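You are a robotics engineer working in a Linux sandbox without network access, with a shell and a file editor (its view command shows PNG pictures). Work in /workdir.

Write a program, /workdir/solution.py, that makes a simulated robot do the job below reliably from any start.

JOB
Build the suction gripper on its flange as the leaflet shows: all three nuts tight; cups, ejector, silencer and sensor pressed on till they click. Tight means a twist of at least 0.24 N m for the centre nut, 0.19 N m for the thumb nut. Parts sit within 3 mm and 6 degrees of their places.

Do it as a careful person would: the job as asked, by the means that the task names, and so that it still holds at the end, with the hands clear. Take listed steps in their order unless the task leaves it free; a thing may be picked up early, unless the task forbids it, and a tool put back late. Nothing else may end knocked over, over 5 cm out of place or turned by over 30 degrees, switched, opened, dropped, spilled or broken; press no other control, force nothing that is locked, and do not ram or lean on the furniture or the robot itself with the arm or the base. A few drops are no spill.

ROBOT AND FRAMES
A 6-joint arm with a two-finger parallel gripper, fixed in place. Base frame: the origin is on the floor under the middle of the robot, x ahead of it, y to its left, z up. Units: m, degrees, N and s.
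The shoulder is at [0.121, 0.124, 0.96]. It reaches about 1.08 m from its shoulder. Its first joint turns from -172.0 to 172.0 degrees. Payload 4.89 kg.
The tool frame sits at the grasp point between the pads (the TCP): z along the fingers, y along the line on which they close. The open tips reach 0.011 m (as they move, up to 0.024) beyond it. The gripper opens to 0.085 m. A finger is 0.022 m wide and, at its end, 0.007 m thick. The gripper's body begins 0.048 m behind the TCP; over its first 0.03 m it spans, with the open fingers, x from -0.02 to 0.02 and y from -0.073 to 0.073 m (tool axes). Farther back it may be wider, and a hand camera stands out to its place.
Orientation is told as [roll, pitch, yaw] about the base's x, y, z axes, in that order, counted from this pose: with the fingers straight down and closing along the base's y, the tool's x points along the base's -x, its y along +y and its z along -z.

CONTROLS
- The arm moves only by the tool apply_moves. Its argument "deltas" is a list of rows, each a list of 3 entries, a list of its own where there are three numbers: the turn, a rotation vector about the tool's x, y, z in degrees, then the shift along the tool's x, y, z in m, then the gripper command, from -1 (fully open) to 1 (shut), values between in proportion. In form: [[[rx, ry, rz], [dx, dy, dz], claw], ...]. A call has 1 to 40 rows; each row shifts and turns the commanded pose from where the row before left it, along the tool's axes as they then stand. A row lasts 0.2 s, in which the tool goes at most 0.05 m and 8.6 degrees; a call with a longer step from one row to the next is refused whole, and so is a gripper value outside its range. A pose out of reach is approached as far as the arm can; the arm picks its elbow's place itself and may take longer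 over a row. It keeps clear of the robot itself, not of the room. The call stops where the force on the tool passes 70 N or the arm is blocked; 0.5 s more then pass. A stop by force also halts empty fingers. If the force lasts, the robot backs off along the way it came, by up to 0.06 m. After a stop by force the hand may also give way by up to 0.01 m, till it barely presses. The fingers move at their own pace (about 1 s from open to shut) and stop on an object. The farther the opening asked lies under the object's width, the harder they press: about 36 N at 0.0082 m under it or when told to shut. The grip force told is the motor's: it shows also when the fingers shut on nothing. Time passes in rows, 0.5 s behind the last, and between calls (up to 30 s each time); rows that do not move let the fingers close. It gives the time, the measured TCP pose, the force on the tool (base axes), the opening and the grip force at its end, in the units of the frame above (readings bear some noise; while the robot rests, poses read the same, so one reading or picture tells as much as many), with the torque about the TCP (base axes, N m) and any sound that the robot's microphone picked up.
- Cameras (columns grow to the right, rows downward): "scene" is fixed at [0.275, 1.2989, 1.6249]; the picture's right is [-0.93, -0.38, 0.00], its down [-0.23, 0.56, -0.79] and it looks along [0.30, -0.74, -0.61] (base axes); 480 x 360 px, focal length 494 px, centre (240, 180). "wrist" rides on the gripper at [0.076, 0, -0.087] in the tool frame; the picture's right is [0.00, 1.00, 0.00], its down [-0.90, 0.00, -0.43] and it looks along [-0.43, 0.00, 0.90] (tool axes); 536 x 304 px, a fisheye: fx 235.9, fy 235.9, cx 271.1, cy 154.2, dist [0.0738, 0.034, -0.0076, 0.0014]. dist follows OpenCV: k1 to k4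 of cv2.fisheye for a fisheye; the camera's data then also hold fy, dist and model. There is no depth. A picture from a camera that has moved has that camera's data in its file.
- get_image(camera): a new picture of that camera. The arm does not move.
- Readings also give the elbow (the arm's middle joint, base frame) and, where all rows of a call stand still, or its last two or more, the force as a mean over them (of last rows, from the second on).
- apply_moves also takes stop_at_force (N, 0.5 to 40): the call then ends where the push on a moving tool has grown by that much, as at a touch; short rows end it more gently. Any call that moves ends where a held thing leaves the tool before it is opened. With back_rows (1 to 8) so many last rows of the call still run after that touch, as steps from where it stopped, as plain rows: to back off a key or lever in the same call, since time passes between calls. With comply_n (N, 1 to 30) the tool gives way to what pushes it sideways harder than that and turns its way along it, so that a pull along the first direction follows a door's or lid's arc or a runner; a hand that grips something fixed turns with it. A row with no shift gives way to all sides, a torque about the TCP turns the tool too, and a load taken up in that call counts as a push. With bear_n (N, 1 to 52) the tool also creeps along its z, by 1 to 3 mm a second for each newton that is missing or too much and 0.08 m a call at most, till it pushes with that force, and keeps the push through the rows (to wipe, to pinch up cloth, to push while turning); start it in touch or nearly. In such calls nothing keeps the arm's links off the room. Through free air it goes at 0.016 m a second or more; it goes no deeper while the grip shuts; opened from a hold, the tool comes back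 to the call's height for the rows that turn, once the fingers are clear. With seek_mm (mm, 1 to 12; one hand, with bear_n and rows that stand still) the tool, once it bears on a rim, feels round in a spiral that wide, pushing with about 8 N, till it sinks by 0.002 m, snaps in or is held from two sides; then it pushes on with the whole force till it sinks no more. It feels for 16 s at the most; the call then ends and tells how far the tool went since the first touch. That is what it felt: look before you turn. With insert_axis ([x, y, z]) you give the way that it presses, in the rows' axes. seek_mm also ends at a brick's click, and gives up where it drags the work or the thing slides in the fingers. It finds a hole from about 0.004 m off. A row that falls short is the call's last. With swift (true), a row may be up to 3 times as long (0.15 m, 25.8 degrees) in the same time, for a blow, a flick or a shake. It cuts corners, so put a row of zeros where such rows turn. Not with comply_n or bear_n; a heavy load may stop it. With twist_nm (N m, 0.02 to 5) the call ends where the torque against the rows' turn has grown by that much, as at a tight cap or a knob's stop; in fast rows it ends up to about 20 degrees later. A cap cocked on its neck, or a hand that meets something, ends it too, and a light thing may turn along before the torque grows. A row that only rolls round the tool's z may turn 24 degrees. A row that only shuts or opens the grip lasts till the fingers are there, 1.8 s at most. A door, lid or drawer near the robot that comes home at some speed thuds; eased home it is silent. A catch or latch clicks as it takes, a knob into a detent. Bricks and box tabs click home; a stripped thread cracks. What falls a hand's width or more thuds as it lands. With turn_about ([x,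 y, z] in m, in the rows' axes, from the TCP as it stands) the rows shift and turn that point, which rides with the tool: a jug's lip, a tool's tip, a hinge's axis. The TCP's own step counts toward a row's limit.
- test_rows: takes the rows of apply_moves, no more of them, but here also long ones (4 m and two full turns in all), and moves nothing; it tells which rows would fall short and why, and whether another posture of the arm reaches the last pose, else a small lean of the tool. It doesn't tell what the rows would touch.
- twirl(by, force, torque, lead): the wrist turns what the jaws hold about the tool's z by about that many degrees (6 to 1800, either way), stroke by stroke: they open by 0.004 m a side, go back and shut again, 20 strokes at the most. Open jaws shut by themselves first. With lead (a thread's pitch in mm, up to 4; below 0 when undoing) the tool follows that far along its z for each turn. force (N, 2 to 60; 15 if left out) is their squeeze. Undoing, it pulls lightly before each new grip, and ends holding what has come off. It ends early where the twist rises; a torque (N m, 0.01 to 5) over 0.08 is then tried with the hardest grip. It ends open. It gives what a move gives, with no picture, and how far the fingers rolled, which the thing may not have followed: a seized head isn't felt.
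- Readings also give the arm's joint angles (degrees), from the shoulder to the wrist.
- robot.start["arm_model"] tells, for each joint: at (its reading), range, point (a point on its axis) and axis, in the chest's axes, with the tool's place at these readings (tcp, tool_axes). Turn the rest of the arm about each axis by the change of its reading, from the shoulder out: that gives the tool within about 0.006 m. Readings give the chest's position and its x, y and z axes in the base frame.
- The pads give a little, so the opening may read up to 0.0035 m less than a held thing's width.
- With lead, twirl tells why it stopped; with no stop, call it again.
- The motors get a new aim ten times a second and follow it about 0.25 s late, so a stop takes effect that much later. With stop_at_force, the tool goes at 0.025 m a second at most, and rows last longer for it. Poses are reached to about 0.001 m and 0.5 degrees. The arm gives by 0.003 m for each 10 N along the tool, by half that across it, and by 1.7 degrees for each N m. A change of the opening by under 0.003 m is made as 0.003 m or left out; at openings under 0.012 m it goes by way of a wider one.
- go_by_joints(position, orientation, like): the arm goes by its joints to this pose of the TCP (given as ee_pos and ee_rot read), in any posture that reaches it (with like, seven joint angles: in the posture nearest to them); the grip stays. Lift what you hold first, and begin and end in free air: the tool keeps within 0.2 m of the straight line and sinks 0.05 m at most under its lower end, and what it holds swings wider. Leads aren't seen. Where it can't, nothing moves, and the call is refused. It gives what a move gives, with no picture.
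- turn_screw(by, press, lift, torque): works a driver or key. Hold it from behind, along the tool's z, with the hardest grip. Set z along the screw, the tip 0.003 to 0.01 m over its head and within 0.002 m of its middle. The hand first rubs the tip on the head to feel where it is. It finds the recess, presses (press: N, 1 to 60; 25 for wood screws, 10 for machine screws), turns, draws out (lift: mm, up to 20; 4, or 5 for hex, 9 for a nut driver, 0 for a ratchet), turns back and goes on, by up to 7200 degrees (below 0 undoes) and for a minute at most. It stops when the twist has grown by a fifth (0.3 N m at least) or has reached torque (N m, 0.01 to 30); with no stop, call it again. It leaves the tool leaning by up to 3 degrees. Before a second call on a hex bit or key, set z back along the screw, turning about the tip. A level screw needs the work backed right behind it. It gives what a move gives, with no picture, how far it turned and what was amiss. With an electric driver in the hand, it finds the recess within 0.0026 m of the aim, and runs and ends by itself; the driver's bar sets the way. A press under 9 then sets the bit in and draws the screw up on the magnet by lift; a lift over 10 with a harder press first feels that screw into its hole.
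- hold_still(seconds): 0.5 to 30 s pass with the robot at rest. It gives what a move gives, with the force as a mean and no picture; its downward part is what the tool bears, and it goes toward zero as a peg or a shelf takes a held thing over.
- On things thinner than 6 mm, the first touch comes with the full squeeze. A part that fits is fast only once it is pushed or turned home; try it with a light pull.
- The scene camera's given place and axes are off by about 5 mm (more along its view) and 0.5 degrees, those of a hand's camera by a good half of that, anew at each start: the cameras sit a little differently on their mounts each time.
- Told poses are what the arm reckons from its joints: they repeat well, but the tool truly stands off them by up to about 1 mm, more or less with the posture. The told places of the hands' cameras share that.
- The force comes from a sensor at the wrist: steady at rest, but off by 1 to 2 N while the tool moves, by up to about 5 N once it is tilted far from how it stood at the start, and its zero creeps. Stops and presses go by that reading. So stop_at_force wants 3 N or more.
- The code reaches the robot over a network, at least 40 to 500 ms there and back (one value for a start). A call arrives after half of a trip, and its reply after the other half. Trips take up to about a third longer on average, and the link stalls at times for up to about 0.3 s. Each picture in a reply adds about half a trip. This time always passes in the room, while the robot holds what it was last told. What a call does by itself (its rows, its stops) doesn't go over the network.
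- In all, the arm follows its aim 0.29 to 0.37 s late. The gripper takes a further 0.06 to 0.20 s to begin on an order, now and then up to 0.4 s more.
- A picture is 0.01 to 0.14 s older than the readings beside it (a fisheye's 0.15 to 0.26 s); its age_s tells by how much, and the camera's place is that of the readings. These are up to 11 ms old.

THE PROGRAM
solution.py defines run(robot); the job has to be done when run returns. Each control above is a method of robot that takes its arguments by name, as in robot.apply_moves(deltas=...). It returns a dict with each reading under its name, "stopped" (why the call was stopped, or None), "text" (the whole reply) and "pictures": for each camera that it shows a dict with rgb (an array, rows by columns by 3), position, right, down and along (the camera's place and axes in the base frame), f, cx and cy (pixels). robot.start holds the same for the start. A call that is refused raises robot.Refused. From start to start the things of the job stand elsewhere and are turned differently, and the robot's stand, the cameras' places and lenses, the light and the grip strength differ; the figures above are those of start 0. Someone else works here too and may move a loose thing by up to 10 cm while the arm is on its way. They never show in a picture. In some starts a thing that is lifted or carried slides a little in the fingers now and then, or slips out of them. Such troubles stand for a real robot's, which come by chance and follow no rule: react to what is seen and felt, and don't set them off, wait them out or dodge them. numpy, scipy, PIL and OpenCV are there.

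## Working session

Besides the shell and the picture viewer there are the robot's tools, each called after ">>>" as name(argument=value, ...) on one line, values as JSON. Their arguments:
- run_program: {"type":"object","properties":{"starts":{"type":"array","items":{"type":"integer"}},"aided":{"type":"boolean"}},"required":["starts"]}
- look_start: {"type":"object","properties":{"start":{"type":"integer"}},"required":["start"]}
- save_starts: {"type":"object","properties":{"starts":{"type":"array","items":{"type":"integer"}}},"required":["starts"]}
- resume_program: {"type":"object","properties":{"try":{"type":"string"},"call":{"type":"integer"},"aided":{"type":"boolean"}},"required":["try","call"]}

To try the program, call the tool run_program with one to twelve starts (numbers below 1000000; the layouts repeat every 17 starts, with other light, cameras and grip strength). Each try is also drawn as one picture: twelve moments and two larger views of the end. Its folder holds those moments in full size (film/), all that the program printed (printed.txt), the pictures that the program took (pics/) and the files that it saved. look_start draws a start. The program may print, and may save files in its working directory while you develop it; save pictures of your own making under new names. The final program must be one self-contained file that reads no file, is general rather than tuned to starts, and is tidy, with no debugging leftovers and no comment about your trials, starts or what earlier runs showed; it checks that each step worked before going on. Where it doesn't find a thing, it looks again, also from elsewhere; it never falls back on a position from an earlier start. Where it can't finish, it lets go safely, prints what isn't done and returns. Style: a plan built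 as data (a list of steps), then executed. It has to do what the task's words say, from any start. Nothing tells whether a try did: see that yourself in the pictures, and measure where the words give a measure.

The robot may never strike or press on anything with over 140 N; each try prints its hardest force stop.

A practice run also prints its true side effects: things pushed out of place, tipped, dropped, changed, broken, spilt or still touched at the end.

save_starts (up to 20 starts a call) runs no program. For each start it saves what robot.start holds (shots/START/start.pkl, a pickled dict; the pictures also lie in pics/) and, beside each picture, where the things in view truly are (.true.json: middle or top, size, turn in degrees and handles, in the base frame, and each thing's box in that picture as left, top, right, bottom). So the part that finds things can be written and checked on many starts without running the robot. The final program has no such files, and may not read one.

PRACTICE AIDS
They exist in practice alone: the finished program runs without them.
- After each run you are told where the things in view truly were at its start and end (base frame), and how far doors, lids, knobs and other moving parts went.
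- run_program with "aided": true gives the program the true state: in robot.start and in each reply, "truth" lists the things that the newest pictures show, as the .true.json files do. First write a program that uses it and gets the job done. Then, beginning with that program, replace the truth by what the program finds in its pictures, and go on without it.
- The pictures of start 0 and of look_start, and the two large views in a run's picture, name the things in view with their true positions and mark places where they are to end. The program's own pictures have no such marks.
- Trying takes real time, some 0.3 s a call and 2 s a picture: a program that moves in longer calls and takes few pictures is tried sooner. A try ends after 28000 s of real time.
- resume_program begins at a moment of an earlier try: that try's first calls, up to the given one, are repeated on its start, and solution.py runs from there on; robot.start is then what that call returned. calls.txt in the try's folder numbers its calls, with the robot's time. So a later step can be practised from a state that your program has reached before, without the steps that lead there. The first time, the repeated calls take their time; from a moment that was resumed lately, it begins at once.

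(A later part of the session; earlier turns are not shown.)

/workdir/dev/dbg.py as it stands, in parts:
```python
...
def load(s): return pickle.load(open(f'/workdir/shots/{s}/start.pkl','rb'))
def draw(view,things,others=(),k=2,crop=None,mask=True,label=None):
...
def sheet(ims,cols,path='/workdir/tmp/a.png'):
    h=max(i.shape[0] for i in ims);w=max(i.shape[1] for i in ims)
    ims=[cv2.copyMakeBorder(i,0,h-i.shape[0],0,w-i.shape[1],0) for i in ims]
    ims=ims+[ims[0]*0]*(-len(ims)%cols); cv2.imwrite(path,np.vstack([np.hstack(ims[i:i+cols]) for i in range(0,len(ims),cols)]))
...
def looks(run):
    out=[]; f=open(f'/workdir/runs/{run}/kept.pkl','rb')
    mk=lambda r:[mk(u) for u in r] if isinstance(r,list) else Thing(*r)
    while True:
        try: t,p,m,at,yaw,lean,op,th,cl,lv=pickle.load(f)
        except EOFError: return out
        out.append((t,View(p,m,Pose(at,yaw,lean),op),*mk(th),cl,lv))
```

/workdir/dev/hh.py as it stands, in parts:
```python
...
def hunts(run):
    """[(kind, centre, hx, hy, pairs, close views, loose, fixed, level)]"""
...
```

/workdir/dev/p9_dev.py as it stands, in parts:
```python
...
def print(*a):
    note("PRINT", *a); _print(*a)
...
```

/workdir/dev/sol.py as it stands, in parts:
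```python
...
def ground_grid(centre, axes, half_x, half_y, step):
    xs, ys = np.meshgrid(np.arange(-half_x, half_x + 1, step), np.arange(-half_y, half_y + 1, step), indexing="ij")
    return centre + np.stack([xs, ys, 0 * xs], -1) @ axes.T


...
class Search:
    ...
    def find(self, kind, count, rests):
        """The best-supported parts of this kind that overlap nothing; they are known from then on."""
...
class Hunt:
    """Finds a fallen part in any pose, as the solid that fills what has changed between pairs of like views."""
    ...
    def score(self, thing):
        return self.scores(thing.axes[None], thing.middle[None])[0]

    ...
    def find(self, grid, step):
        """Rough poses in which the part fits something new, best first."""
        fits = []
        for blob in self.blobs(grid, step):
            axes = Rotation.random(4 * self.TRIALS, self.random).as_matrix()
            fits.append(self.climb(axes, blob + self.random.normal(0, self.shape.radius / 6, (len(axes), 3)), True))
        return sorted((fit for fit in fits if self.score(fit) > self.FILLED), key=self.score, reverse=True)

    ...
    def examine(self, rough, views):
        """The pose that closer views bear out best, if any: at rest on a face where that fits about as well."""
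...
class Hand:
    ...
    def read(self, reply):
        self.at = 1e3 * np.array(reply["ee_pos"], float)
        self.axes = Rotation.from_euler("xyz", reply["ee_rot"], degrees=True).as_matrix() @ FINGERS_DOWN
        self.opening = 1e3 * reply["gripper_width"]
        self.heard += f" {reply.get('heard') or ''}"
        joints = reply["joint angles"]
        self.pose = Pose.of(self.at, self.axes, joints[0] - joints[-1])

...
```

```bash
cd /workdir/dev; cat p6_job.py
```

```text
# ----------------------------------------------------------------- the plan

@dataclass(frozen=True)
class Step:
    """One part goes onto the part of an earlier step; its seat is told in that part's frame."""
    title: str
    kind: str
    onto: str
    seat: tuple
    entry: float            # the height over its seat at which it first meets its mate
    finish: str = "lower"   # or "screw", "press"
    torque: float = 0.0     # the least twist that counts as tight, N m
    pitch: float = 0.0

    def seat_on(self, built):
        return Thing(self.kind, built[self.onto].world(self.seat), built[self.onto].axes)


ENDS = {"left": -1, "right": 1}
CORNERS = [(end, side, sign) for end in ENDS for side, sign in (("far", 1), ("near", -1))]
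PIN_DEPTH, SLEEVE_HEIGHT, SENSOR_DEPTH, SILENCER_DEPTH = 14.0, 24.0, 12.0, 7.0

PLAN = [
    *[Step(f"{end} pin", "pin", "flange", (PIN_X * sign, 0, BLOCK_TOP - PIN_DEPTH), PIN_DEPTH)
      for end, sign in ENDS.items()],
    Step("beam", "beam", "flange", (0, 0, BLOCK_TOP), STUD_TOP - BLOCK_TOP),
    Step("centre nut", "centre nut", "beam", (0, 0, BEAM_THICK), STUD_TOP - BLOCK_TOP - BEAM_THICK,
         "screw", torque=0.24, pitch=1.25),
    *[Step(f"{end} cross arm", "cross arm", "beam", (GROOVE_X * sign, 0, GROOVE_FLOOR), BEAM_STUD_TOP - GROOVE_FLOOR)
      for end, sign in ENDS.items()],
    *[Step(f"{end} thumb nut", "thumb nut", f"{end} cross arm", (0, 0, ARM_THICK),
           BEAM_STUD_TOP - GROOVE_FLOOR - ARM_THICK, "screw", torque=0.19, pitch=1.0) for end in ENDS],
    *[Step(f"{side} {end} sleeve", "sleeve", f"{end} cross arm", (0, POST_Y * sign, ARM_THICK), POST_TOP - ARM_THICK)
      for end, side, sign in CORNERS],
    *[Step(f"{side} {end} cup", "cup", f"{side} {end} sleeve", (0, 0, SLEEVE_HEIGHT),
           POST_TOP - ARM_THICK - SLEEVE_HEIGHT, "press") for end, side, _ in CORNERS],
    Step("sensor", "sensor", "beam", (-SOCKET_X, 0, BEAM_THICK - SENSOR_DEPTH), SENSOR_DEPTH, "press"),
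    Step("ejector", "ejector", "beam", (SOCKET_X, 0, BEAM_THICK), NIPPLE_TOP - BEAM_THICK, "press"),
    Step("silencer", "silencer", "ejector", (0, 0, EJECTOR_TOP - SILENCER_DEPTH), SILENCER_DEPTH, "press"),
]


# ------------------------------------------------------------------ looking

class Scout:
    """Finds the flange and the parts, and keeps the room up to date."""

    def __init__(self, hand, wanted):
        self.hand, self.room, self.wanted = hand, hand.room, wanted
        self.first_views, self.examined = [], None

    def flange_hints(self):
        """Likely places of the flange: by the scene camera first, then by looking round with the hand's."""
        reach, height = self.room.reach, (self.room.level + 20) * Z
        yield from flange_guesses(self.hand.overview(), ground_grid(400 * X + height, np.eye(3), 800, 1200, 5), 5)[:3]
        for way in (0, 35, -35, 70, -70):
            spot = reach.base * (1, 1, 0) + turn(Z, way) @ X * 600 + height
            view = self.hand.look(spot, 430, reach.facing(spot))
            yield from flange_guesses(view, ground_grid(spot, np.eye(3), 400, 400, 5), 5)[:1]

    def find_flange(self):
        """The flange, and the view that shows it."""
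        room = self.room
        for hint in self.flange_hints():
            view = self.hand.look(hint, 240, room.reach.facing(hint), slant=20)
            closer = flange_guesses(view, ground_grid(hint, np.eye(3), 150, 150, 3), 3)
            flange = Thing("flange", np.r_[(closer[0] if len(closer) else hint)[:2], room.level])
            flange = align(flange, [view], [], 18, 1.5, np.arange(0, 180, 4))
            flange = self.facing_away(refine(flange, [view], [], ON_BENCH + slides((Z, 5))), [view])
            if support(flange, [view]) > PLAUSIBLE:
                return flange, view
        raise GiveUp("the flange was not found")

    def facing_away(self, flange, views):
        """Of the flange's quarter turns that have its y pointing away from the robot, the one that fits best."""
        quarters = (flange.moved(0, angle * Z) for angle in range(0, 360, 90))
        away = [quarter for quarter in quarters if quarter.axes[:, 1] @ (flange.origin - self.room.reach.base) > 0]
        return max((refine(quarter, views, [], ON_BENCH) for quarter in away), key=lambda fit: edge_support(fit, views))

    def feel_level(self, flange):
        """The bench's height, by a touch on the flange's stud."""
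        hand = self.hand
        over = self.room.reach.unwound(Pose(flange.world((0, 0, STUD_TOP + tip_reach(0) + 16)), flange.yaw + 90))
        hand.set_opening(0)
        hand.travel(over)
        felt = hand.move(over.shifted(-32 * Z), step=2, stop_at_force=4)
        level = hand.at[2] - tip_reach(0) - STUD_TOP
        hand.move(over.shifted(60 * Z))
        if not felt:
            raise Trouble("the flange's stud was not felt")
        return level

    def survey(self, shift=0):
        """Two rows of pictures over the part of the bench round the flange."""
        flange = self.room.flange
        return [self.hand.look(flange.world((side * (x + shift), y + shift / 2, 0)), 290, flange.yaw + 90,
                               slant=20, lean=5)
                for side, y in ((1, -110), (-1, 140)) for x in range(-400, 401 - shift, 200)]

    def work_area(self):
        return self.room.flange.world((0, 60, 0)), 540, 340

    def get_bearings(self):
        """Finds the flange, calibrates the hand's camera on it and takes stock of the bench."""
        hand, room = self.hand, self.room
        flange, first = self.find_flange()
        views = [first] + [hand.look(flange.world((0, 0, 40)), 170, flange.yaw + way, slant=15) for way in (0, 180, 90)]
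        flange = self.facing_away(calibrate(flange, views, hand.mount), views)
        room.level = flange.origin[2] = self.feel_level(flange)
        room.fixed = [calibrate(flange, views, hand.mount)]
        wide = self.survey()
        flange = refine(room.flange, views + wide, [], ON_BENCH, (4, 3, 2, 2, 1.5, 1.5), mount=hand.mount)
        room.fixed = [flange, replace(flange, kind="nest")]
        room.fixed.append(Search(wide, room.fixed, flange.axes, *self.work_area()).leaflet())
        self.take_stock(wide, *self.work_area(), lying=True)
        self.first_views = views + wide

    def take_stock(self, views, centre, half_x, half_y, lying=False):
        """Brings what is known of a patch of the bench up to date; new parts are taken to stand, unless lying."""
        room, axes, doubtful = self.room, self.room.flange.axes, []

        def within(points):
            return (abs((points - centre) @ axes[:, :2]) < (half_x, half_y)).all(-1)

        for part in [part for part in room.loose if within(part.middle)]:
            others = around(room.things, part)
            near = [view for view in showing(views, part.middle, things=others)
                    if view.unhidden(part.points, others).mean() > 0.5]
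            if near:
                score, fit = max((settled(alike, near, others) for alike in SORTS[part.kind].look_alikes(part)),
                                 key=lambda fit: fit[0])
                part.origin, part.axes = fit.origin, fit.axes
                if score < PLAUSIBLE:
                    room.loose.remove(part)
                    doubtful.append((score, part))
        search = Search(views, room.things + room.phantoms, axes, centre, half_x, half_y)
        for kind in SORTS:
            room.loose += search.find(kind, self.missing(kind), [np.eye(3)])
        for kind in SORTS if lying else ():
            room.loose += search.find(kind, self.missing(kind), SORTS[kind].fallen)
        for score, part in doubtful:
            if self.missing(part.kind) and score > FAINT and not any(overlap(part, other) for other in room.loose):
                room.loose.append(part)
                search.blank([part])
            elif self.missing(part.kind):
                room.lose(part)
        room.clutter = np.concatenate([room.clutter[~within(room.clutter)], search.clutter()])

    def missing(self, kind):
        return self.wanted[kind] - sum(part.kind == kind for part in self.room.loose)

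    def search_round(self, place):
        flange = self.room.flange
        views = [self.hand.look(place + flange.axes @ (side * 70, -20, 0), 290, flange.yaw + 90, slant=12)
                 for side in SIDES]
        self.take_stock(views, place, 220, 180)

    def hunt(self, kind, centre, half_x, half_y, most):
        """Repeats some of the first pictures, and looks for a part of this kind in what has changed since."""
        hand, room = self.hand, self.room
        points = room.obstacles()
        clear = [view for view in self.first_views if min(room.gaps(view.tool, FINGER_SWEEP, points) or [0]) > WAY_GAP]
        nearest = sorted(clear, key=lambda view: np.linalg.norm(view.eye - centre)
                         + 200 * ~view.shows(view.project(centre[None]))[0])[:most]
        pairs = [(view, hand.look_from(view.tool)) for view in clear if view in nearest]
        hunt = Hunt(kind, pairs, room.fixed, room.loose, room.level)
        for rough in hunt.find(ground_grid(centre, room.flange.axes, half_x, half_y, 3.5), 3.5):
            views = [hand.look(rough.middle, 165 + 0.5 * rough.shape.radius, room.flange.yaw + way, lean=8,
                               past=room.fixed) for way in (0, 90, 180)]
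            self.examined = hunt.examine(rough, views)
            if self.examined:
                room.loose.append(self.examined)
                room.clutter = room.clutter[apart(room.clutter, rough.middle) > rough.shape.radius + 15]
                return

    def searches(self, kind):
        """Looks ever more widely; yields after each search."""
        room = self.room
        for part in [part for part in room.lost if part.kind == kind][::-1]:
            place = np.r_[part.middle[:2], room.level]
            if room.stands(part):
                yield self.search_round(place)
            yield self.hunt(kind, place, 200, 200, most=7)
        yield self.take_stock(self.survey(100), *self.work_area())
        yield self.hunt(kind, *self.work_area(), most=len(self.first_views))
        yield self.take_stock(self.survey(), *self.work_area(), lying=True)

    def search_for(self, kind):
        """Searches till no part of this kind is missing, or till there is nowhere left to look."""
        if self.missing(kind):
            any(not self.missing(kind) for _ in self.searches(kind))
        self.room.lost = [part for part in self.room.lost if part.kind != kind]

    def confirm(self, part):
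        """The part as it is seen from close by; None if it is no longer there."""
        room = self.room
        grasp = room.straight_grasp(part)
        view = self.hand.look(part.middle, 165 + 0.4 * part.shape.radius, grasp and grasp.pose.yaw, past=room.fixed)
        self.take_stock([view], np.r_[part.middle[:2], room.level], *[70 + part.shape.radius] * 2)
        return next((seen for seen in room.loose if seen.kind == part.kind and apart(seen.middle, part.middle) < 12),
                    None)

    def sight(self, kind):
        """The loose part of this kind that is most in the way, just seen from close by."""
        room = self.room
        for _ in range(6):
            self.examined = None
            self.search_for(kind)
            if self.missing(kind) == self.wanted[kind]:
                raise GiveUp(f"no {kind} was found")
            part = self.examined or self.confirm(min((part for part in room.loose if part.kind == kind),
                                                     key=lambda part: apart(part.middle, room.flange.origin)))
            if part:
                return part
        raise Trouble(f"the {kind} is never where it was last seen")

    def measure(self, part):
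        """Corrects, in place, a mounted part that has some play; tells whether it was seen there."""
        view = self.hand.look(part.middle, 140 + 0.6 * part.shape.radius, part.yaw + 90 * (part.kind == "beam"))
        others = around(self.room.things, part)
        fit = refine(part, [view], others, slides((X, 2), (Y, 2)) + spins((Z, 2)), (5, 3, 2, 1.5))
        if part.kind == "beam":
            fit = right_way_round(fit, [view], others)
        seen = edge_support(fit, [view], others) > 0.45
        if seen:
            part.origin, part.axes = fit.origin, fit.axes
        return seen


# ------------------------------------------------------------------ the work

ATTEMPTS = 14
CARRIERS = ("beam", "cross arm")
SEATED = 2.2            # the most that a part's top may stand off its due height
ASTRAY = 7.0            # how far beside its seat a part may be when it finds a hole
TORQUE_MARGIN = 1.5


class Fitter:
    """Carries out the steps."""

    def __init__(self, robot, plan):
        self.plan = plan
        self.room = Room(Reach(robot.start))
        self.hand = Hand(robot, self.room)
        self.scout = Scout(self.hand, Counter(step.kind for step in plan))
        self.built = {}
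        self.tight = False

    def persist(self, title, action):
        """Repeats the action till it tells of success, and clears the hand after each trouble."""
        troubled = False
        for _ in range(ATTEMPTS):
            try:
                if troubled:
                    self.hand.recover()
                troubled = False
                if action():
                    return
            except Trouble as trouble:
                print(f"{title}: {trouble}")
                troubled = True
        raise GiveUp(f"all attempts at the {title} failed")

    def prepare(self):
        self.scout.get_bearings()
        self.built["flange"] = self.room.flange
        seats = dict(self.built)
        for step in self.plan:
            seats[step.title] = step.seat_on(seats)
        self.room.to_come = [seats[step.title] for step in self.plan]
        return True

    def carry_out(self, step):
        seat, vacant = step.seat_on(self.built), True

        def attempt():
            nonlocal vacant
            if vacant:
                self.make_room(step)
                self.fetch(step.kind)
                vacant = False
                self.put_on(step, seat)
            vacant = not self.verify(step, seat)
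            return not vacant

        self.persist(step.title, attempt)
        self.built[step.title] = seat
        self.scout.wanted[step.kind] -= 1
        if step.finish == "screw":
            self.persist(step.title, lambda: self.scout.measure(self.built[step.onto]) or True)

    def leave(self):
        """Ends with the hand empty, open and well above the work."""
        for _ in range(2):
            try:
                self.hand.recover()
                self.hand.ask_opening(FULL_OPENING)
                self.hand.move(self.hand.pose.shifted(60 * Z))
                return
            except Trouble as trouble:
                print(f"leaving: {trouble}")

    # Getting a part

    def relay(self, part, dearest=TOO_COSTLY):
        """Moves the part to where it is handier; tells whether there was a way to."""
        way = part and self.room.relaying(part)
        if not way or way[1].cost > dearest:
            return False
        self.hand.take(*way[:2])
        self.hand.set_down(way[2])
        return True

    def make_handier(self, part):
        """Moves the part or, where the fingers have little room, a neighbour; tells whether one was moved."""
        gaps = {other: cdist(other.points, part.points).min() for other in around(self.room.loose, part)}
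        neighbours = sorted((other for other in gaps if gaps[other] < 25), key=gaps.get)
        return (self.relay(part, SNUG) or any(self.relay(self.scout.confirm(other), SNUG) for other in neighbours[:2])
                or self.relay(part))

    def dislodge(self, part):
        """Pushes a part that cannot be taken out of its corner; it has to be found anew."""
        shoves = by_cost(self.room.shoves(part))
        try:
            if not shoves:
                raise Trouble(f"there is no way to take the {part.kind}")
            self.hand.shove(*shoves[0][1:])
        finally:
            self.room.lose(part)

    def make_room(self, step):
        """Finds what was lost, and moves out the parts that would be hard to take under the beam or a cross arm."""
        room = self.room
        for kind in {part.kind for part in room.lost} - {step.kind}:
            self.scout.search_for(kind)
        for part in list(room.loose) if step.kind in CARRIERS else ():
            last = max(i for i, later in enumerate(self.plan) if later.kind == part.kind)
            by_then = room.to_come[self.plan.index(step):last]
            if part in room.loose and any(seat.kind in CARRIERS for seat in around(by_then, part, 40)):
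                now, then = room.straight_grasp(part), room.straight_grasp(part, by_then)
                if not then or then.cost > max(7, now.cost + 1):
                    self.relay(self.scout.confirm(part))

    def fetch(self, kind):
        """Ends holding a part of this kind upright, in the grip to mount it with."""
        for moves in range(6):
            part = self.scout.sight(kind)
            grasp = self.room.stands(part) and self.room.straight_grasp(part)
            if grasp and grasp.cost < 14 + 15 * moves or not self.make_handier(part):
                if grasp:
                    self.hand.take(part, grasp)
                    return
                self.dislodge(part)
        raise Trouble(f"the {kind} could not be set down for a good grip")

    # Mounting it

    def put_on(self, step, seat):
        hand, room = self.hand, self.room
        self.tight, hand.heard = False, ""
        hand.grasp = replace(hand.grasp, opening=hand.grasp.grip.width + 10)
        period = 90 if seat.shape.round else SORTS[step.kind].period
        options = room.placings(hand.load, seat, hand.grasp.opening, period, room.obstacles())
        if not options:
            raise Trouble("there is no room for the hand at the seat")
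        over = options[0][1].shifted((step.entry + 10) * Z)
        hand.travel(hand.hover(over.shifted(-17 * Z)))
        hand.move(over, step=15)
        self.lower(step, seat)
        self.finish(step, seat)

    def finish(self, step, seat):
        """Presses or screws the load home, and lets go of it."""
        if step.finish == "press" and not self.hand.clicked:
            self.hand.rest(8, bear_n=28)
        if step.finish == "screw":
            self.tighten(step)
        self.room.fixed.append(seat)
        self.hand.let_go()

    def lower(self, step, seat):
        """Lowers the load onto its mate, and feels for the hole where it stops short."""
        hand = self.hand
        enough = {"lower": 1.5, "screw": step.entry - 3, "press": step.entry - 4}[step.finish]

        def gap():
            return hand.held.origin[2] - seat.origin[2]

        hand.move(hand.aim.shifted(-(gap() + 2) * Z), step=2.5, stop_at_force=6)
        for _ in range(3):
            before = gap()
            if before < enough or hand.clicked:
                break
            hand.rest(3, bear_n=12, seek_mm=5)
            if apart(hand.held.origin, seat.origin) > ASTRAY:
                raise Trouble(f"the {step.kind} does not find its seat")
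            if gap() > before - 1 and not seat.shape.round:
                hand.roll([0.7] * 3 + [-0.7] * 6 + [0.7] * 3, bear_n=8)
        if gap() > step.entry - 2.5 and not hand.clicked:
            raise Trouble(f"the {step.kind} does not go on")
        if gap() < (SEATED if step.finish == "screw" else -SEATED) and not hand.clicked:
            raise Trouble(f"the {step.kind} went past its seat")

    def tighten(self, step):
        """Spins the nut down; the jaws let go of it between strokes."""
        self.hand.load = None
        for _ in range(5):
            stopped = self.hand.call("twirl", by=1800, torque=TORQUE_MARGIN * step.torque, lead=step.pitch)
            if stopped:
                self.tight = "rose to the torque" in stopped and "crack" not in self.hand.heard
                return

    # Checking it

    def feel(self, step, seat, push=0):
        """Sets the finger tips on the part, and tells how high it stood over its seat; None if it is not there."""
        hand, room, sort = self.hand, self.room, SORTS[step.kind]
        grasp = room.straight_grasp(seat)
        if not grasp:
            raise Trouble("there is no room for the hand at the seat")
        top = replace(grasp.pose, at=seat.world((0, 0, sort.top + tip_reach(sort.straddle))))
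        hand.ask_opening(sort.straddle)
        hand.travel(hand.hover(top.shifted(max(0, step.entry - 15) * Z)))
        hand.await_fingers()
        felt = hand.touch(top)
        height = hand.at[2] - top.at[2]
        if felt and push:
            hand.rest(10, bear_n=push)
        hand.rise()
        return height if felt and height > -SEATED else None

    def home(self, step, height):
        return height < SEATED and {"lower": True, "screw": self.tight, "press": self.hand.clicked}[step.finish]

    def drive_home(self, step, seat, height):
        """Finishes a part that is on its mate but not home."""
        if step.finish != "screw":
            self.feel(step, seat, push=32 if step.finish == "press" else 10)
        elif not self.tight:
            nut = seat.moved(height * Z)
            self.room.fixed.remove(seat)
            self.hand.grip(nut, self.room.straight_grasp(nut))
            self.finish(step, seat)

    def verify(self, step, seat):
        """Whether the part sits home and fast. If not, the seat is left vacant for another attempt."""
        room = self.room
        room.fixed = [thing for thing in room.fixed if thing is not seat] + [seat]
        height = self.feel(step, seat)
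        if height is not None and height < step.entry - 2 and not self.home(step, height):
            self.drive_home(step, seat, height)
            height = self.feel(step, seat)
        if height is not None and self.home(step, height):
            if step.kind not in CARRIERS or self.scout.measure(seat):
                return True
            height = None
        room.fixed.remove(seat)
        if height is not None and height < step.entry - 2:
            room.loose.append(seat.moved(height * Z))
            if step.finish == "screw":
                self.undo(step, room.loose[-1])
        elif self.scout.missing(step.kind) and not any(part.kind == step.kind for part in room.lost):
            room.lose(seat)
        return False

    def undo(self, step, nut):
        """Takes off a nut that has caught its thread badly, and puts it back on the bench."""
        hand = self.hand
        hand.grip(nut, self.room.straight_grasp(nut))
        load, hand.load = hand.load, None
        for _ in range(4):
            if hand.call("twirl", by=-1800, torque=2 * TORQUE_MARGIN * step.torque, lead=-step.pitch):
                break
        hand.set_opening(0)
        hand.load = load
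        hand.recover()


def run(robot):
    fitter = Fitter(robot, PLAN)
    try:
        fitter.persist("survey of the bench", fitter.prepare)
        for step in PLAN:
            fitter.carry_out(step)
        print("The gripper is built.")
    except Exception as reason:
        print(f"Stopped ({type(reason).__name__}): {reason}.")
        print("Not done:", ", ".join(step.title for step in PLAN if step.title not in fitter.built))
    fitter.leave()
```

```bash
cd /workdir; ls runs/021_start48 runs/021_start48/pics | tail -30; cat runs/021_start48/log.txt | tail -5; cat dev/hh.py dev/h3.py; free -m
```

```text
167_wrist.json
167_wrist.png
180_wrist.json
180_wrist.png
194_wrist.json
194_wrist.png
207_wrist.json
207_wrist.png
226_wrist.json
226_wrist.png
229_wrist.json
229_wrist.png
252_wrist.json
252_wrist.png
255_wrist.json
255_wrist.png
271_wrist.json
271_wrist.png
274_wrist.json
274_wrist.png
277_wrist.json
277_wrist.png
280_wrist.json
280_wrist.png
283_wrist.json
283_wrist.png
287_wrist.json
287_wrist.png
290_wrist.json
290_wrist.png
557   LOSE <cross arm [554.1,398.8,838.5] t0>
557 PRINT left cross arm: the cross arm slipped out of the fingers (forced)
557   RECOVER None
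568   feel cross arm None 
568   HUNT cross arm [554.1,398.8,740.] 200 200
from dbg import *
import re
def hunts(run):
    """[(kind, centre, hx, hy, pairs, close views, loose, fixed, level)]"""
    L=looks(run); lines=open(f'/workdir/runs/{run}/log.txt').read().splitlines(); out=[]
    t0=next(float(l.split()[0]) for l in lines if ' flange <' in l)
    first=[l for l in L if l[0]<=t0+.6]; mount=next(l for l in L if l[0]>t0+.6)[1].mount
    for l in L: l[1].mount=mount
    for i,line in enumerate(lines):
        m=re.match(r'(\d+)\s+HUNT (.*) \[(.*)\] (\d+) (\d+)',line)
        if not m: continue
        a=float(m[1]); nxt=[x for x in lines[i+1:] if 'rough' in x]
        if not nxt: continue
        b=float(nxt[0].split()[0]); ex=[x for x in lines[i+1:i+4] if 'examined' in x]
        mine=[l for l in L if a+.6<l[0]]
        n=0; pairs=[]
        for l in mine:
            o=min(first,key=lambda f:np.linalg.norm(f[1].eye-l[1].eye))
            if np.linalg.norm(o[1].eye-l[1].eye)>3 or l[0]>b+.6: break
            pairs.append((o[1],l[1])); st=l
        close=[l[1] for l in mine[len(pairs):len(pairs)+3]] if ex else []
        out.append((m[2],np.array(eval(m[3])),float(m[4]),float(m[5]),pairs,close,st[2],st[3],st[5]))
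    return out
from hh import *
ims=[]
for a in sys.argv[1:]:
    run,i=a.split(':')
    kind,c,hx,hy,pairs,close,loose,fixed,lv=hunts(run)[int(i)]
    t=time.time(); h=Hunt(kind,pairs,fixed,loose,lv); g=ground_grid(c,fixed[0].axes,hx,hy,3.5)
    ps=h.find(g,3.5); p=ps[0] if ps else None
    if p is None: print(a,'none'); continue
    s=f'{a} rough {p.middle.round()} t{p.tilt} s{h.score(p):.2f}'
    if close:
        e=h.examine(p,close) or p; s+=f' exam {e.middle.round(1)} t{e.tilt} '+' '.join(f'{t.tilt}:{s:.2f}' for s,t in sorted(h.options,key=lambda o:-o[0])[:5])
    else: e=p
    print(s,f'{time.time()-t:.0f}s')
    pt=p.middle; R=int(max(30,1.15*p.shape.radius)); k=90/R
    for v in showing([v for o,v in pairs],pt,3): ims.append(draw(v,[p],[],k=k,crop=(v.project(pt),R),mask=False,label=a[4:]))
    for v in (close or [pairs[0][1]]*3): ims.append(draw(v,[e],[],k=k,crop=(v.project(pt),R),mask=False,label='close'))
sheet(ims,6)
               total        used        free      shared  buff/cache   available
Mem:            3984         344        3644          13         226        3640
Swap:              0           0           0
```

View /workdir/runs/021_start48/film.png

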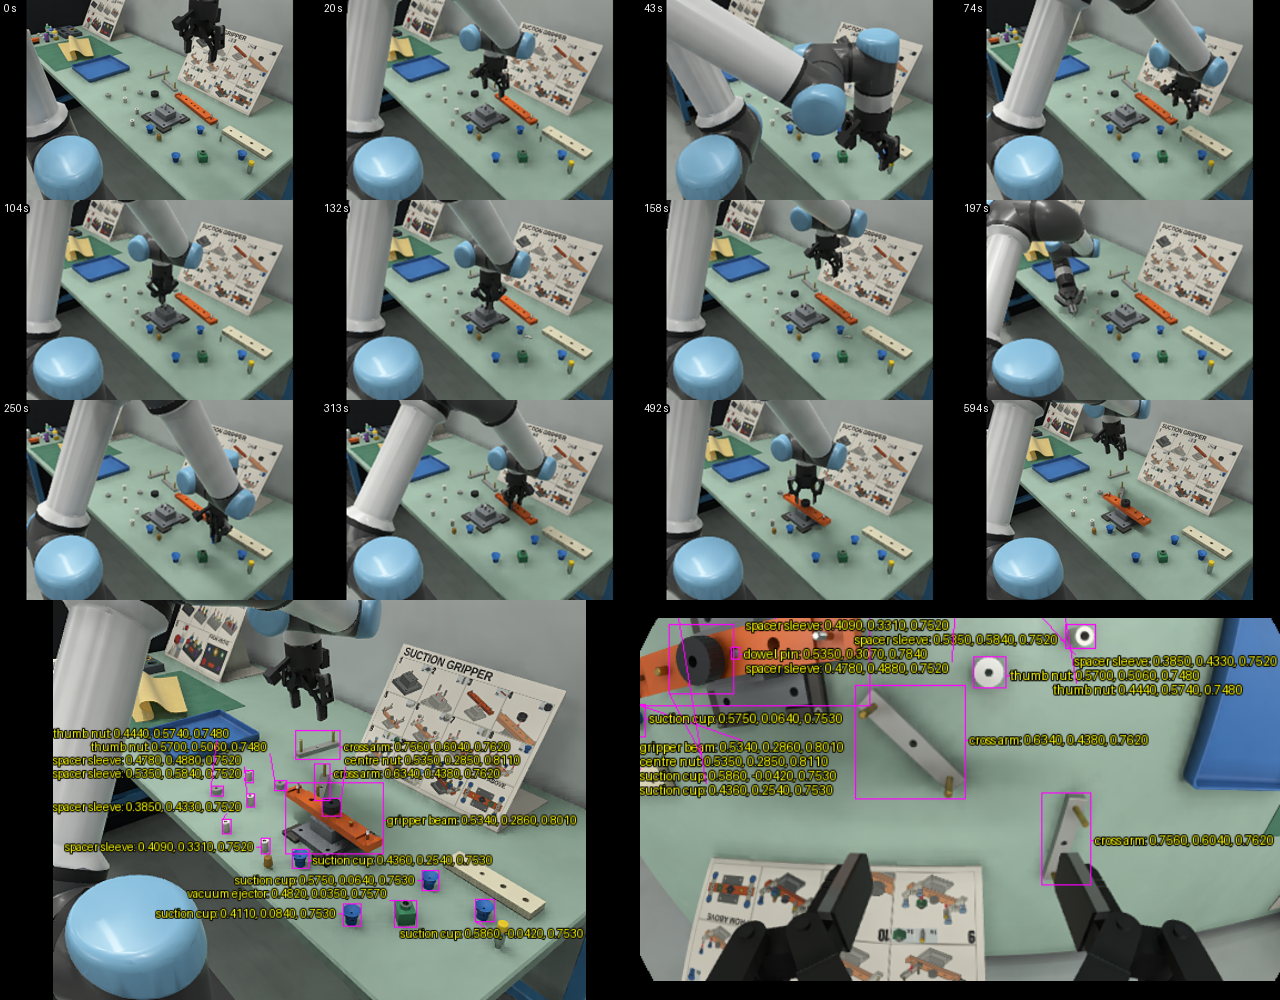

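```bash
cd /workdir/dev; cat dbg.py; cat > t48.py <<'E'
from dbg import *
import resource, faulthandler
faulthandler.enable()
run='021_start48'
L=looks(run); lines=open(f'/workdir/runs/{run}/log.txt').read().splitlines()
t0=next(float(l.split()[0]) for l in lines if ' flange <' in l)
first=[l for l in L if l[0]<=t0+.6]; mount=next(l for l in L if l[0]>t0+.6)[1].mount
for l in L: l[1].mount=mount
mine=[l for l in L if l[0]>568.6]
pairs=[(min(first,key=lambda f:np.linalg.norm(f[1].eye-l[1].eye))[1],l[1]) for l in mine]
st=mine[-1]
print(len(pairs), resource.getrusage(0).ru_maxrss/1e3)
t=time.time()
h=Hunt('cross arm',pairs,st[3],st[2],st[5]); g=ground_grid(np.array([554.1,398.8,740.]),st[3][0].axes,200,200,3.5)
ps=h.find(g,3.5); print([(p.middle,p.tilt,h.score(p)) for p in ps], time.time()-t, resource.getrusage(0).ru_maxrss/1e3)
E
python t48.py
```

```text
import sys,pickle,glob,json,time,os
sys.path.insert(0,'/workdir/dev')
src=''.join(open(f).read() for f in sorted(glob.glob('/workdir/dev/p[0-8]_*.py')))
open('/workdir/dev/sol.py','w').write(src)
from sol import *
def load(s): return pickle.load(open(f'/workdir/shots/{s}/start.pkl','rb'))
def draw(view,things,others=(),k=2,crop=None,mask=True,label=None):
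    im=np.array(view.picture['rgb'])[...,::-1].copy()
    if mask: im[view.open<1]=im[view.open<1]*.7+np.array([50,0,0])
    x0=y0=0
    if crop is not None:
        c,h=crop; x0,y0=int(c[0]-h),int(c[1]-h); im=cv2.getRectSubPix(im,(2*h,2*h),(x0+h-.5,y0+h-.5))
    im=cv2.resize(im,None,fx=k,fy=k,interpolation=cv2.INTER_CUBIC)
    for t in things:
        P,n=view.outline(t,[o for o in others if o is not t])
        for p in view.project(P): cv2.circle(im,(int(round((p[0]-x0+.5)*k-.5)),int(round((p[1]-y0+.5)*k-.5))),1 if k>2.5 else 0,(0,0,255) if t.kind!='beam' else (255,255,0),-1)
    if label: cv2.putText(im,label,(3,14),0,.45,(0,255,255),1)
    return im
def sheet(ims,cols,path='/workdir/tmp/a.png'):
    h=max(i.shape[0] for i in ims);w=max(i.shape[1] for i in ims)
    ims=[cv2.copyMakeBorder(i,0,h-i.shape[0],0,w-i.shape[1],0) for i in ims]
    ims=ims+[ims[0]*0]*(-len(ims)%cols); cv2.imwrite(path,np.vstack([np.hstack(ims[i:i+cols]) for i in range(0,len(ims),cols)]))
def kept(run):
    out=[]; f=open(f'/workdir/runs/{run}/kept.pkl','rb')
    mk=lambda r:[mk(u) for u in r] if isinstance(r,list) else Thing(*r)
    while True:
        try: n,p,m,at,yaw,lean,op,th=pickle.load(f)
        except EOFError: return out
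        out.append((n,View(p,m,Pose(at,yaw,lean),op),mk(th)))
def pics(run,mount):
    out=[]
    for j in sorted(glob.glob(f'/workdir/runs/{run}/pics/*wrist.json')):
        p=json.load(open(j)); p['rgb']=cv2.imread(j[:-4]+'png')[...,::-1]; out.append(p)
    return out

def looks(run):
    out=[]; f=open(f'/workdir/runs/{run}/kept.pkl','rb')
    mk=lambda r:[mk(u) for u in r] if isinstance(r,list) else Thing(*r)
    while True:
        try: t,p,m,at,yaw,lean,op,th,cl,lv=pickle.load(f)
        except EOFError: return out
        out.append((t,View(p,m,Pose(at,yaw,lean),op),*mk(th),cl,lv))
7 456.152
[(array([634.76373774, 436.79280257, 765.18185105]), 1, np.float64(0.4669180470255105))] 4.683926343917847 619.448
```

```bash
cd /workdir; ls -la runs/021_start48 | head -20; ls -la --time-style=full-iso runs/021_start48/pics | tail -5;  for s in 48 49 50 51 52 57 60 64; do ls -la --time-style=full-iso runs/021_start$s/log.txt; tail -1 runs/021_start$s/calls.txt; done; ls runs/021_start48/pics | wc -l; python - <<'E'
import sys
sys.path.insert(0,'dev')
from dbg import *
L=looks('021_start48'); print(len(L), [round(l[0]) for l in L][-10:])
E
```

```text
total 34428
drwxr-xr-x   4 agent agent     4096 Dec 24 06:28 .
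drwxr-xr-x 100 agent agent     4096 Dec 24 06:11 ..
-rw-r--r--   1 agent agent     5698 Jan  1  1970 calls.txt
drwxr-xr-x   2 agent agent     4096 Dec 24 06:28 film
-rw-r--r--   1 agent agent  1511622 Jan  1  1970 film.png
-rw-r--r--   1 agent agent 33588792 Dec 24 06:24 kept.pkl
-rw-r--r--   1 agent agent     2965 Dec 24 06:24 log.txt
drwxr-xr-x   2 agent agent     4096 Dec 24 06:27 pics
-rw-r--r--   1 agent agent      121 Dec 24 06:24 printed.txt
-rw-r--r--   1 agent agent   107511 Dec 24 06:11 solution.py
-rw-r--r-- 1 agent agent 249398 1970-01-01 00:00:00.000000000 +0000 283_wrist.png
-rw-r--r-- 1 agent agent    272 1970-01-01 00:00:00.000000000 +0000 287_wrist.json
-rw-r--r-- 1 agent agent 253673 1970-01-01 00:00:00.000000000 +0000 287_wrist.png
-rw-r--r-- 1 agent agent    271 1970-01-01 00:00:00.000000000 +0000 290_wrist.json
-rw-r--r-- 1 agent agent 250944 1970-01-01 00:00:00.000000000 +0000 290_wrist.png
-rw-r--r-- 1 agent agent 2965 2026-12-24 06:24:14.020725547 +0000 runs/021_start48/log.txt
249 593.8 s get_image
-rw-r--r-- 1 agent agent 12585 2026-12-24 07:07:10.104834202 +0000 runs/021_start49/log.txt
890 2557.8 s apply_moves
-rw-r--r-- 1 agent agent 12482 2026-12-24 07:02:45.905970695 +0000 runs/021_start50/log.txt
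841 2284.6 s apply_moves
-rw-r--r-- 1 agent agent 10786 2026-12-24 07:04:42.743907194 +0000 runs/021_start51/log.txt
921 2449.3 s apply_moves
-rw-r--r-- 1 agent agent 6717 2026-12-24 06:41:24.078453981 +0000 runs/021_start52/log.txt
548 1362.1 s apply_moves
-rw-r--r-- 1 agent agent 10207 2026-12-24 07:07:16.590146553 +0000 runs/021_start57/log.txt
816 2355.8 s apply_moves
-rw-r--r-- 1 agent agent 12591 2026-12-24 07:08:28.714116550 +0000 runs/021_start60/log.txt
872 2551.4 s apply_moves
-rw-r--r-- 1 agent agent 12814 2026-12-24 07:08:37.029630258 +0000 runs/021_start64/log.txt
998 2581.6 s apply_moves
90
42 [342, 540, 545, 572, 575, 581, 584, 588, 591, 594]
```

```bash
cd /workdir; for s in 51 52 57; do echo == $s; grep -n -E "PRINT|DROP|HUNT|examined|set_down|stopped|CRASH|LOOK|survey" runs/021_start$s/log.txt | cut -c1-150 | tail -32; done; cat dev/c1.py dev/c2.py dev/c3.py
```

```text
== 51
148:1706   HUNT sleeve [969.8,509.9,740.1] 200 200
150:1761   examined [969.6,509.9,748.1] 90 119:0.00 61:0.00 0:0.02 90:0.12
152:1761 PRINT far right sleeve: there is no way to take the sleeve
154:1770   HUNT sleeve [969.6,509.9,740.1] 200 200
156:1830   examined [969.6,509.8,748.1] 90 121:0.00 59:0.00 0:0.03 0:0.02 90:0.13
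158:1830 PRINT far right sleeve: there is no way to take the sleeve
160:1839   HUNT sleeve [969.6,509.8,740.1] 200 200
162:1893   examined [969.6,509.9,748.1] 90 118:0.00 62:0.00 0:0.02 0:0.02 90:0.14
164:1893 PRINT far right sleeve: there is no way to take the sleeve
166:1902   HUNT sleeve [969.6,509.9,740.1] 200 200
168:1959   examined [969.7,510.,748.1] 90 114:0.00 67:0.00 0:0.03 0:0.03 90:0.15
170:1959 PRINT far right sleeve: there is no way to take the sleeve
172:1968   HUNT sleeve [969.7,510.,740.1] 200 200
174:2025   examined [969.6,509.9,748.1] 90 118:0.00 62:0.00 0:0.02 0:0.02 90:0.14
176:2025 PRINT far right sleeve: there is no way to take the sleeve
178:2039   HUNT sleeve [969.6,509.9,740.1] 200 200
180:2097   examined None None 122:0.00 58:0.00 0:0.03 0:0.02 90:0.03 90:0.05
181:2097   survey 100
182:2135   HUNT sleeve [746.4,286.,740.1] 540 340
184:2244   examined [969.6,509.9,748.1] 90 116:0.00 64:0.00 0:0.03 0:0.02 90:0.14
186:2244 PRINT far right sleeve: there is no way to take the sleeve
188:2256   HUNT sleeve [969.6,509.9,740.1] 200 200
190:2309   examined [969.6,509.7,748.1] 90 121:0.00 60:0.00 0:0.02 0:0.02 90:0.12
192:2309 PRINT far right sleeve: there is no way to take the sleeve
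194:2318   HUNT sleeve [969.6,509.7,740.1] 200 200
196:2375   examined [969.4,509.9,748.1] 90 115:0.00 66:0.00 0:0.03 0:0.02 90:0.14
198:2375 PRINT far right sleeve: there is no way to take the sleeve
200:2384   HUNT sleeve [969.4,509.9,740.1] 200 200
202:2439   examined [969.7,509.9,748.1] 90 114:0.00 67:0.00 0:0.02 0:0.02 90:0.13
204:2439 PRINT far right sleeve: there is no way to take the sleeve
205:2439 PRINT Stopped (GiveUp): all attempts at the far right sleeve failed.
206:2439 PRINT Not done: far right sleeve, near right sleeve, far left cup, near left cup, far right cup, near right cup, sensor, ejector, silencer
== 52
50:520   HUNT centre nut [644.9,402.2,739.8] 200 200
52:579   examined [645.1,402.3,750.8] 180 29:0.00 179:0.11 0:0.09 0:0.06 90:0.04 180:0.15 180:0.17
54:579 PRINT centre nut: there is no way to take the centre nut
56:602   HUNT centre nut [645.1,402.3,739.8] 200 200
58:660   examined [645.1,402.4,750.8] 180 63:0.00 104:0.00 0:0.07 0:0.08 90:0.05 180:0.13 180:0.13
60:660 PRINT centre nut: there is no way to take the centre nut
62:665   HUNT centre nut [645.1,402.4,739.8] 200 200
64:731   examined [645.,402.4,750.8] 180 3:0.00 175:0.11 0:0.09 0:0.05 90:0.05 180:0.16 180:0.15
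66:731 PRINT centre nut: there is no way to take the centre nut
68:753   HUNT centre nut [645.,402.4,739.8] 200 200
70:820   examined [645.1,402.3,750.8] 180 61:0.00 117:0.00 0:0.08 0:0.09 90:0.04 180:0.17 180:0.15
72:820 PRINT centre nut: there is no way to take the centre nut
74:837   HUNT centre nut [645.1,402.3,739.8] 200 200
76:899   examined [645.,402.4,750.8] 180 12:0.00 172:0.09 0:0.07 0:0.05 90:0.04 180:0.19 180:0.16
78:899 PRINT centre nut: there is no way to take the centre nut
80:919   HUNT centre nut [645.,402.4,739.8] 200 200
82:984   examined [645.1,402.3,750.8] 180 10:0.00 173:0.10 0:0.09 0:0.06 90:0.04 180:0.19 180:0.17
84:984 PRINT centre nut: there is no way to take the centre nut
86:1005   HUNT centre nut [645.1,402.3,739.8] 200 200
88:1070   examined [644.9,402.4,750.8] 180 5:0.00 173:0.11 0:0.08 0:0.06 90:0.04 180:0.15 180:0.14
90:1070 PRINT centre nut: there is no way to take the centre nut
92:1091   HUNT centre nut [644.9,402.4,739.8] 200 200
94:1160   examined [645.,402.3,750.8] 180 1:0.00 178:0.11 0:0.08 0:0.05 90:0.05 180:0.18 180:0.16
96:1160 PRINT centre nut: there is no way to take the centre nut
98:1186   HUNT centre nut [645.,402.3,739.8] 200 200
100:1252   examined [645.,402.3,750.8] 180 24:0.00 168:0.09 0:0.07 0:0.06 90:0.06 90:0.06 180:0.17 180:0.16
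102:1252 PRINT centre nut: there is no way to take the centre nut
104:1272   HUNT centre nut [645.,402.3,739.8] 200 200
106:1339   examined [645.1,402.4,750.8] 180 5:0.00 173:0.10 0:0.09 0:0.06 90:0.04 180:0.17 180:0.17
108:1339 PRINT centre nut: there is no way to take the centre nut
109:1339 PRINT Stopped (GiveUp): all attempts at the centre nut failed.
110:1339 PRINT Not done: centre nut, left cross arm, right cross arm, left thumb nut, right thumb nut, far left sleeve, near left sleeve, far right sl
== 57
151:1661   examined [600.5,242.6,751.4] 0 1:0.31 179:0.27 0:0.45 0:0.42 90:0.06
153:1661 PRINT near right sleeve: there is no way to take the sleeve
155:1695   LOOK ROUND [600.5,242.6,739.6]
156:1703   HUNT sleeve [600.5,242.6,739.6] 200 200
158:1755   examined [600.4,242.5,751.4] 0 1:0.30 179:0.28 0:0.47 0:0.41 90:0.06
160:1755 PRINT near right sleeve: there is no way to take the sleeve
162:1790   LOOK ROUND [600.4,242.5,739.6]
163:1798   HUNT sleeve [600.4,242.5,739.6] 200 200
165:1852   examined [600.5,242.6,751.4] 0 1:0.32 179:0.29 0:0.46 0:0.43 90:0.07
167:1852 PRINT near right sleeve: there is no way to take the sleeve
169:1887   LOOK ROUND [600.5,242.6,739.6]
170:1895   HUNT sleeve [600.5,242.6,739.6] 200 200
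172:1949   examined [600.5,242.5,751.4] 0 1:0.32 179:0.27 0:0.47 0:0.43
174:1949 PRINT near right sleeve: there is no way to take the sleeve
176:1981   LOOK ROUND [600.5,242.5,739.6]
177:1990   HUNT sleeve [600.5,242.5,739.6] 200 200
179:2042   examined [600.4,242.6,751.4] 0 1:0.31 179:0.28 0:0.46 0:0.41
181:2042 PRINT near right sleeve: there is no way to take the sleeve
183:2075   LOOK ROUND [600.4,242.6,739.6]
184:2082   HUNT sleeve [600.4,242.6,739.6] 200 200
186:2134   examined [600.5,242.8,751.4] 0 1:0.30 179:0.28 0:0.46 0:0.42
188:2134 PRINT near right sleeve: there is no way to take the sleeve
190:2168   LOOK ROUND [600.5,242.8,739.6]
191:2177   HUNT sleeve [600.5,242.8,739.6] 200 200
193:2234   examined [600.5,242.7,751.4] 0 1:0.31 179:0.28 0:0.44 0:0.41
195:2234 PRINT near right sleeve: there is no way to take the sleeve
197:2265   LOOK ROUND [600.5,242.7,739.6]
198:2273   HUNT sleeve [600.5,242.7,739.6] 200 200
200:2324   examined [600.5,242.6,751.4] 0 0:0.32 180:0.28 0:0.49 0:0.43 90:0.06
202:2324 PRINT near right sleeve: there is no way to take the sleeve
203:2324 PRINT Stopped (GiveUp): all attempts at the near right sleeve failed.
204:2324 PRINT Not done: near right sleeve, far left cup, near left cup, far right cup, near right cup, sensor, ejector, silencer
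from hh import *
import pickle
out={}
for a in ['018_start11:6','018_start12:3','018_start10:3']:
    run,i=a.split(':'); st=int(run.split('start')[1])
    kind,c,hx,hy,pairs,close,loose,fixed,lv=hunts(run)[int(i)]
    h=Hunt(kind,pairs,fixed,loose,lv); ps=h.find(ground_grid(c,fixed[0].axes,min(hx,200),min(hy,200),3.5),3.5); p=h.examine(ps[0],close) or ps[0]
    raw=lambda t:(t.kind,t.origin,t.axes)
    out[a]=(st,raw(p),[raw(t) for t in loose],[raw(t) for t in fixed],looks(run)[16][4],lv)
pickle.dump(out,open('/workdir/tmp/cases.pkl','wb'))
from dbg import *
def case(a):
    st,p,loose,fixed,cl,lv=pickle.load(open('/workdir/tmp/cases.pkl','rb'))[a]
    p=Thing(*p); room=Room(Reach(load(st%17))); room.level=lv; room.fixed=[Thing(*t) for t in fixed]; room.loose=[Thing(*t) for t in loose]+[p]; room.clutter=cl
    return room,p
if __name__=='__main__':
  for a in ['018_start11:6','018_start12:3','018_start10:3']:
    room,p=case(a); F=room.flange
    print(a,F.local(p.middle).round(),(F.axes.T@p.axes[:,2]).round(2),room.covered(p))
    pts=room.obstacles(p); bare=room.obstacles(p,from_above=False)
    for tilt in {0,p.tilt}:
        L=[]
        for pose,grip,cost,sw in room.swings(p,tilt):
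            g=room.gaps(pose,finger_blocks(round(grip.width+7)),pts); g2=room.gaps(pose,finger_blocks(round(grip.width+7)),bare)
            own=least_gap(finger_blocks(round(grip.width+7)),pose.local(p.points))
            L.append((round(cost+room.crowding(pose,grip.width+7,pts)) if g and room.crowding(pose,grip.width+7,pts)<1e9 else 999,round(pose.yaw-F.yaw),round(pose.lean),grip.centre,g and np.round(g),g2 and np.round(g2),round(own,1)))
        for l in sorted(L,key=lambda l:l[0])[:6]: print('  ',tilt,l)
    w=room.relaying(p); print(w and (w[1].grip.centre,round(w[1].cost),w[1].pose.lean,w[2].lean))
from c2 import *
for a in ['018_start11:6','018_start12:3','018_start10:3']:
    room,p=case(a); F=room.flange
    t=time.time(); w=room.relaying(p); print(a,w and (w[1].grip.centre,round(w[1].cost),w[1].pose.lean,w[2].lean),time.time()-t)
    t=time.time(); S=sorted(room.shoves(p),key=lambda o:o[0])
    for c,e,s,en in S[:4]: print('  ',round(c,1),F.local(s.world((0,0,24))).round(),F.local(en.world((0,0,24))).round(),round(s.yaw-F.yaw),s.lean)
    print(len(S),time.time()-t)
```

```bash
cd /workdir/dev; cat > c4.py <<'E'
from hh import *
import pickle
out=pickle.load(open('/workdir/tmp/cases.pkl','rb'))
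for run in ['021_start51','021_start52','021_start57']:
    st=int(run.split('start')[1]); H=hunts(run); i=len(H)-1
    kind,c,hx,hy,pairs,close,loose,fixed,lv=H[i]
    h=Hunt(kind,pairs,fixed,loose,lv); ps=h.find(ground_grid(c,fixed[0].axes,min(hx,200),min(hy,200),3.5),3.5); p=h.examine(ps[0],close) or ps[0]
    raw=lambda t:(t.kind,t.origin,t.axes)
    out[run]=(st,raw(p),[raw(t) for t in loose],[raw(t) for t in fixed],looks(run)[-1][4],lv)
    ims=[draw(v,[p]+fixed[2:],[],k=1,mask=False,label=run) for v in close]
    sheet(ims,3,f'/workdir/tmp/{st}.png')
    del H
pickle.dump(out,open('/workdir/tmp/cases.pkl','wb'))
cv2.imwrite('/workdir/tmp/a.png',np.vstack([cv2.imread(f'/workdir/tmp/{s}.png') for s in (51,52,57)]))
E
python c4.py; sed -i "s/for a in \['018_start11:6','018_start12:3','018_start10:3'\]/for a in sys.argv[1:]/" c2.py c3.py; python c2.py 021_start51 021_start52 021_start57; python c3.py 021_start51 021_start52 021_start57
```

```text
021_start51 [-224.  283.    8.] [0.1  0.99 0.  ] False
   0 (999, 84, -64, (0, 0, 15), None, None, np.float64(3.5))
   0 (999, 84, -60, (0, 0, 15), None, None, np.float64(3.5))
   0 (999, 84, -56, (0, 0, 15), None, None, np.float64(3.5))
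   0 (999, 84, -52, (0, 0, 15), None, None, np.float64(3.5))
   0 (999, 84, -48, (0, 0, 15), None, None, np.float64(3.5))
   0 (999, 264, 28, (0, 0, 15), None, None, np.float64(3.5))
   90 (999, 84, -64, (0, 0, 15), None, None, np.float64(3.5))
   90 (999, 84, -60, (0, 0, 15), None, None, np.float64(3.5))
   90 (999, 84, -56, (0, 0, 15), None, None, np.float64(3.5))
   90 (999, 84, -52, (0, 0, 15), None, None, np.float64(3.5))
   90 (999, 84, -48, (0, 0, 15), None, None, np.float64(3.5))
   90 (999, 84, -44, (0, 0, 15), None, None, np.float64(3.5))
None
021_start52 [-118.   10.   11.] [-0.  0. -1.] True
   180 (40, 144, -24, (0, 0, 13), array([-1., 16.]), array([-0., 16.]), np.float64(3.4))
   180 (41, 144, -20, (0, 0, 13), array([-1., 15.]), array([-1., 15.]), np.float64(3.4))
   180 (42, 129, -28, (0, 0, 13), array([-1., 17.]), array([ 0., 17.]), np.float64(3.4))
   180 (42, -36, 24, (0, 0, 13), array([-1., 16.]), array([-0., 16.]), np.float64(3.4))
   180 (43, -36, 20, (0, 0, 13), array([-1., 15.]), array([-1., 15.]), np.float64(3.4))
   180 (44, 129, -24, (0, 0, 13), array([-1., 16.]), array([-1., 16.]), np.float64(3.4))
None
021_start57 [ 92. -35.  12.] [0. 0. 1.] True
   0 (79, 236, -56, (0, 0, 15), array([-6.,  8.]), array([-4.,  8.]), np.float64(3.5))
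   0 (79, 236, -52, (0, 0, 15), array([-6.,  8.]), array([-6.,  8.]), np.float64(3.5))
   0 (80, 236, -60, (0, 0, 15), array([-6.,  6.]), array([-1.,  6.]), np.float64(3.5))
   0 (81, -49, -48, (0, 0, 15), array([-6.,  8.]), array([-5.,  8.]), np.float64(3.5))
   0 (85, 116, 44, (0, 0, 15), array([-7.,  6.]), array([-7.,  6.]), np.float64(3.5))
   0 (85, 131, 44, (0, 0, 15), array([-7.,  6.]), array([-7.,  6.]), np.float64(3.5))
None
021_start51 None 0.35096073150634766
   inf [-250.  283.   10.] [-191.  283.   10.] 270 -45
   inf [-250.  273.    8.] [-195.  295.    8.] 112 30
   inf [-244.  263.    8.] [-202.  305.    8.] -45 -30
   inf [-244.  263.   10.] [-202.  305.   10.] -45 -45
22 0.9420008659362793
021_start52 None 2.799196243286133
   64.0 [-118.  -24.    8.] [-118.   35.    8.] 180 -30
   65.7 [-118.  -24.    8.] [-118.   35.    8.] 0 30
   68.6 [-105.   42.    8.] [-128.  -13.    8.] 158 -30
   69.1 [-118.   44.    8.] [-118.  -15.    8.] 180 -30
82 3.4824135303497314
021_start57 None 7.636308670043945
   93.9 [92. -9. 10.] [ 92. -68.  10.] 0 -45
   98.8 [ 83. -57.  10.] [105.  -3.  10.] -22 -45
   100.7 [ 75. -52.  10.] [117. -10.  10.] -45 -45
   101.2 [ 68. -25.   8.] [122. -48.   8.] 248 -30
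95 4.98228645324707
```

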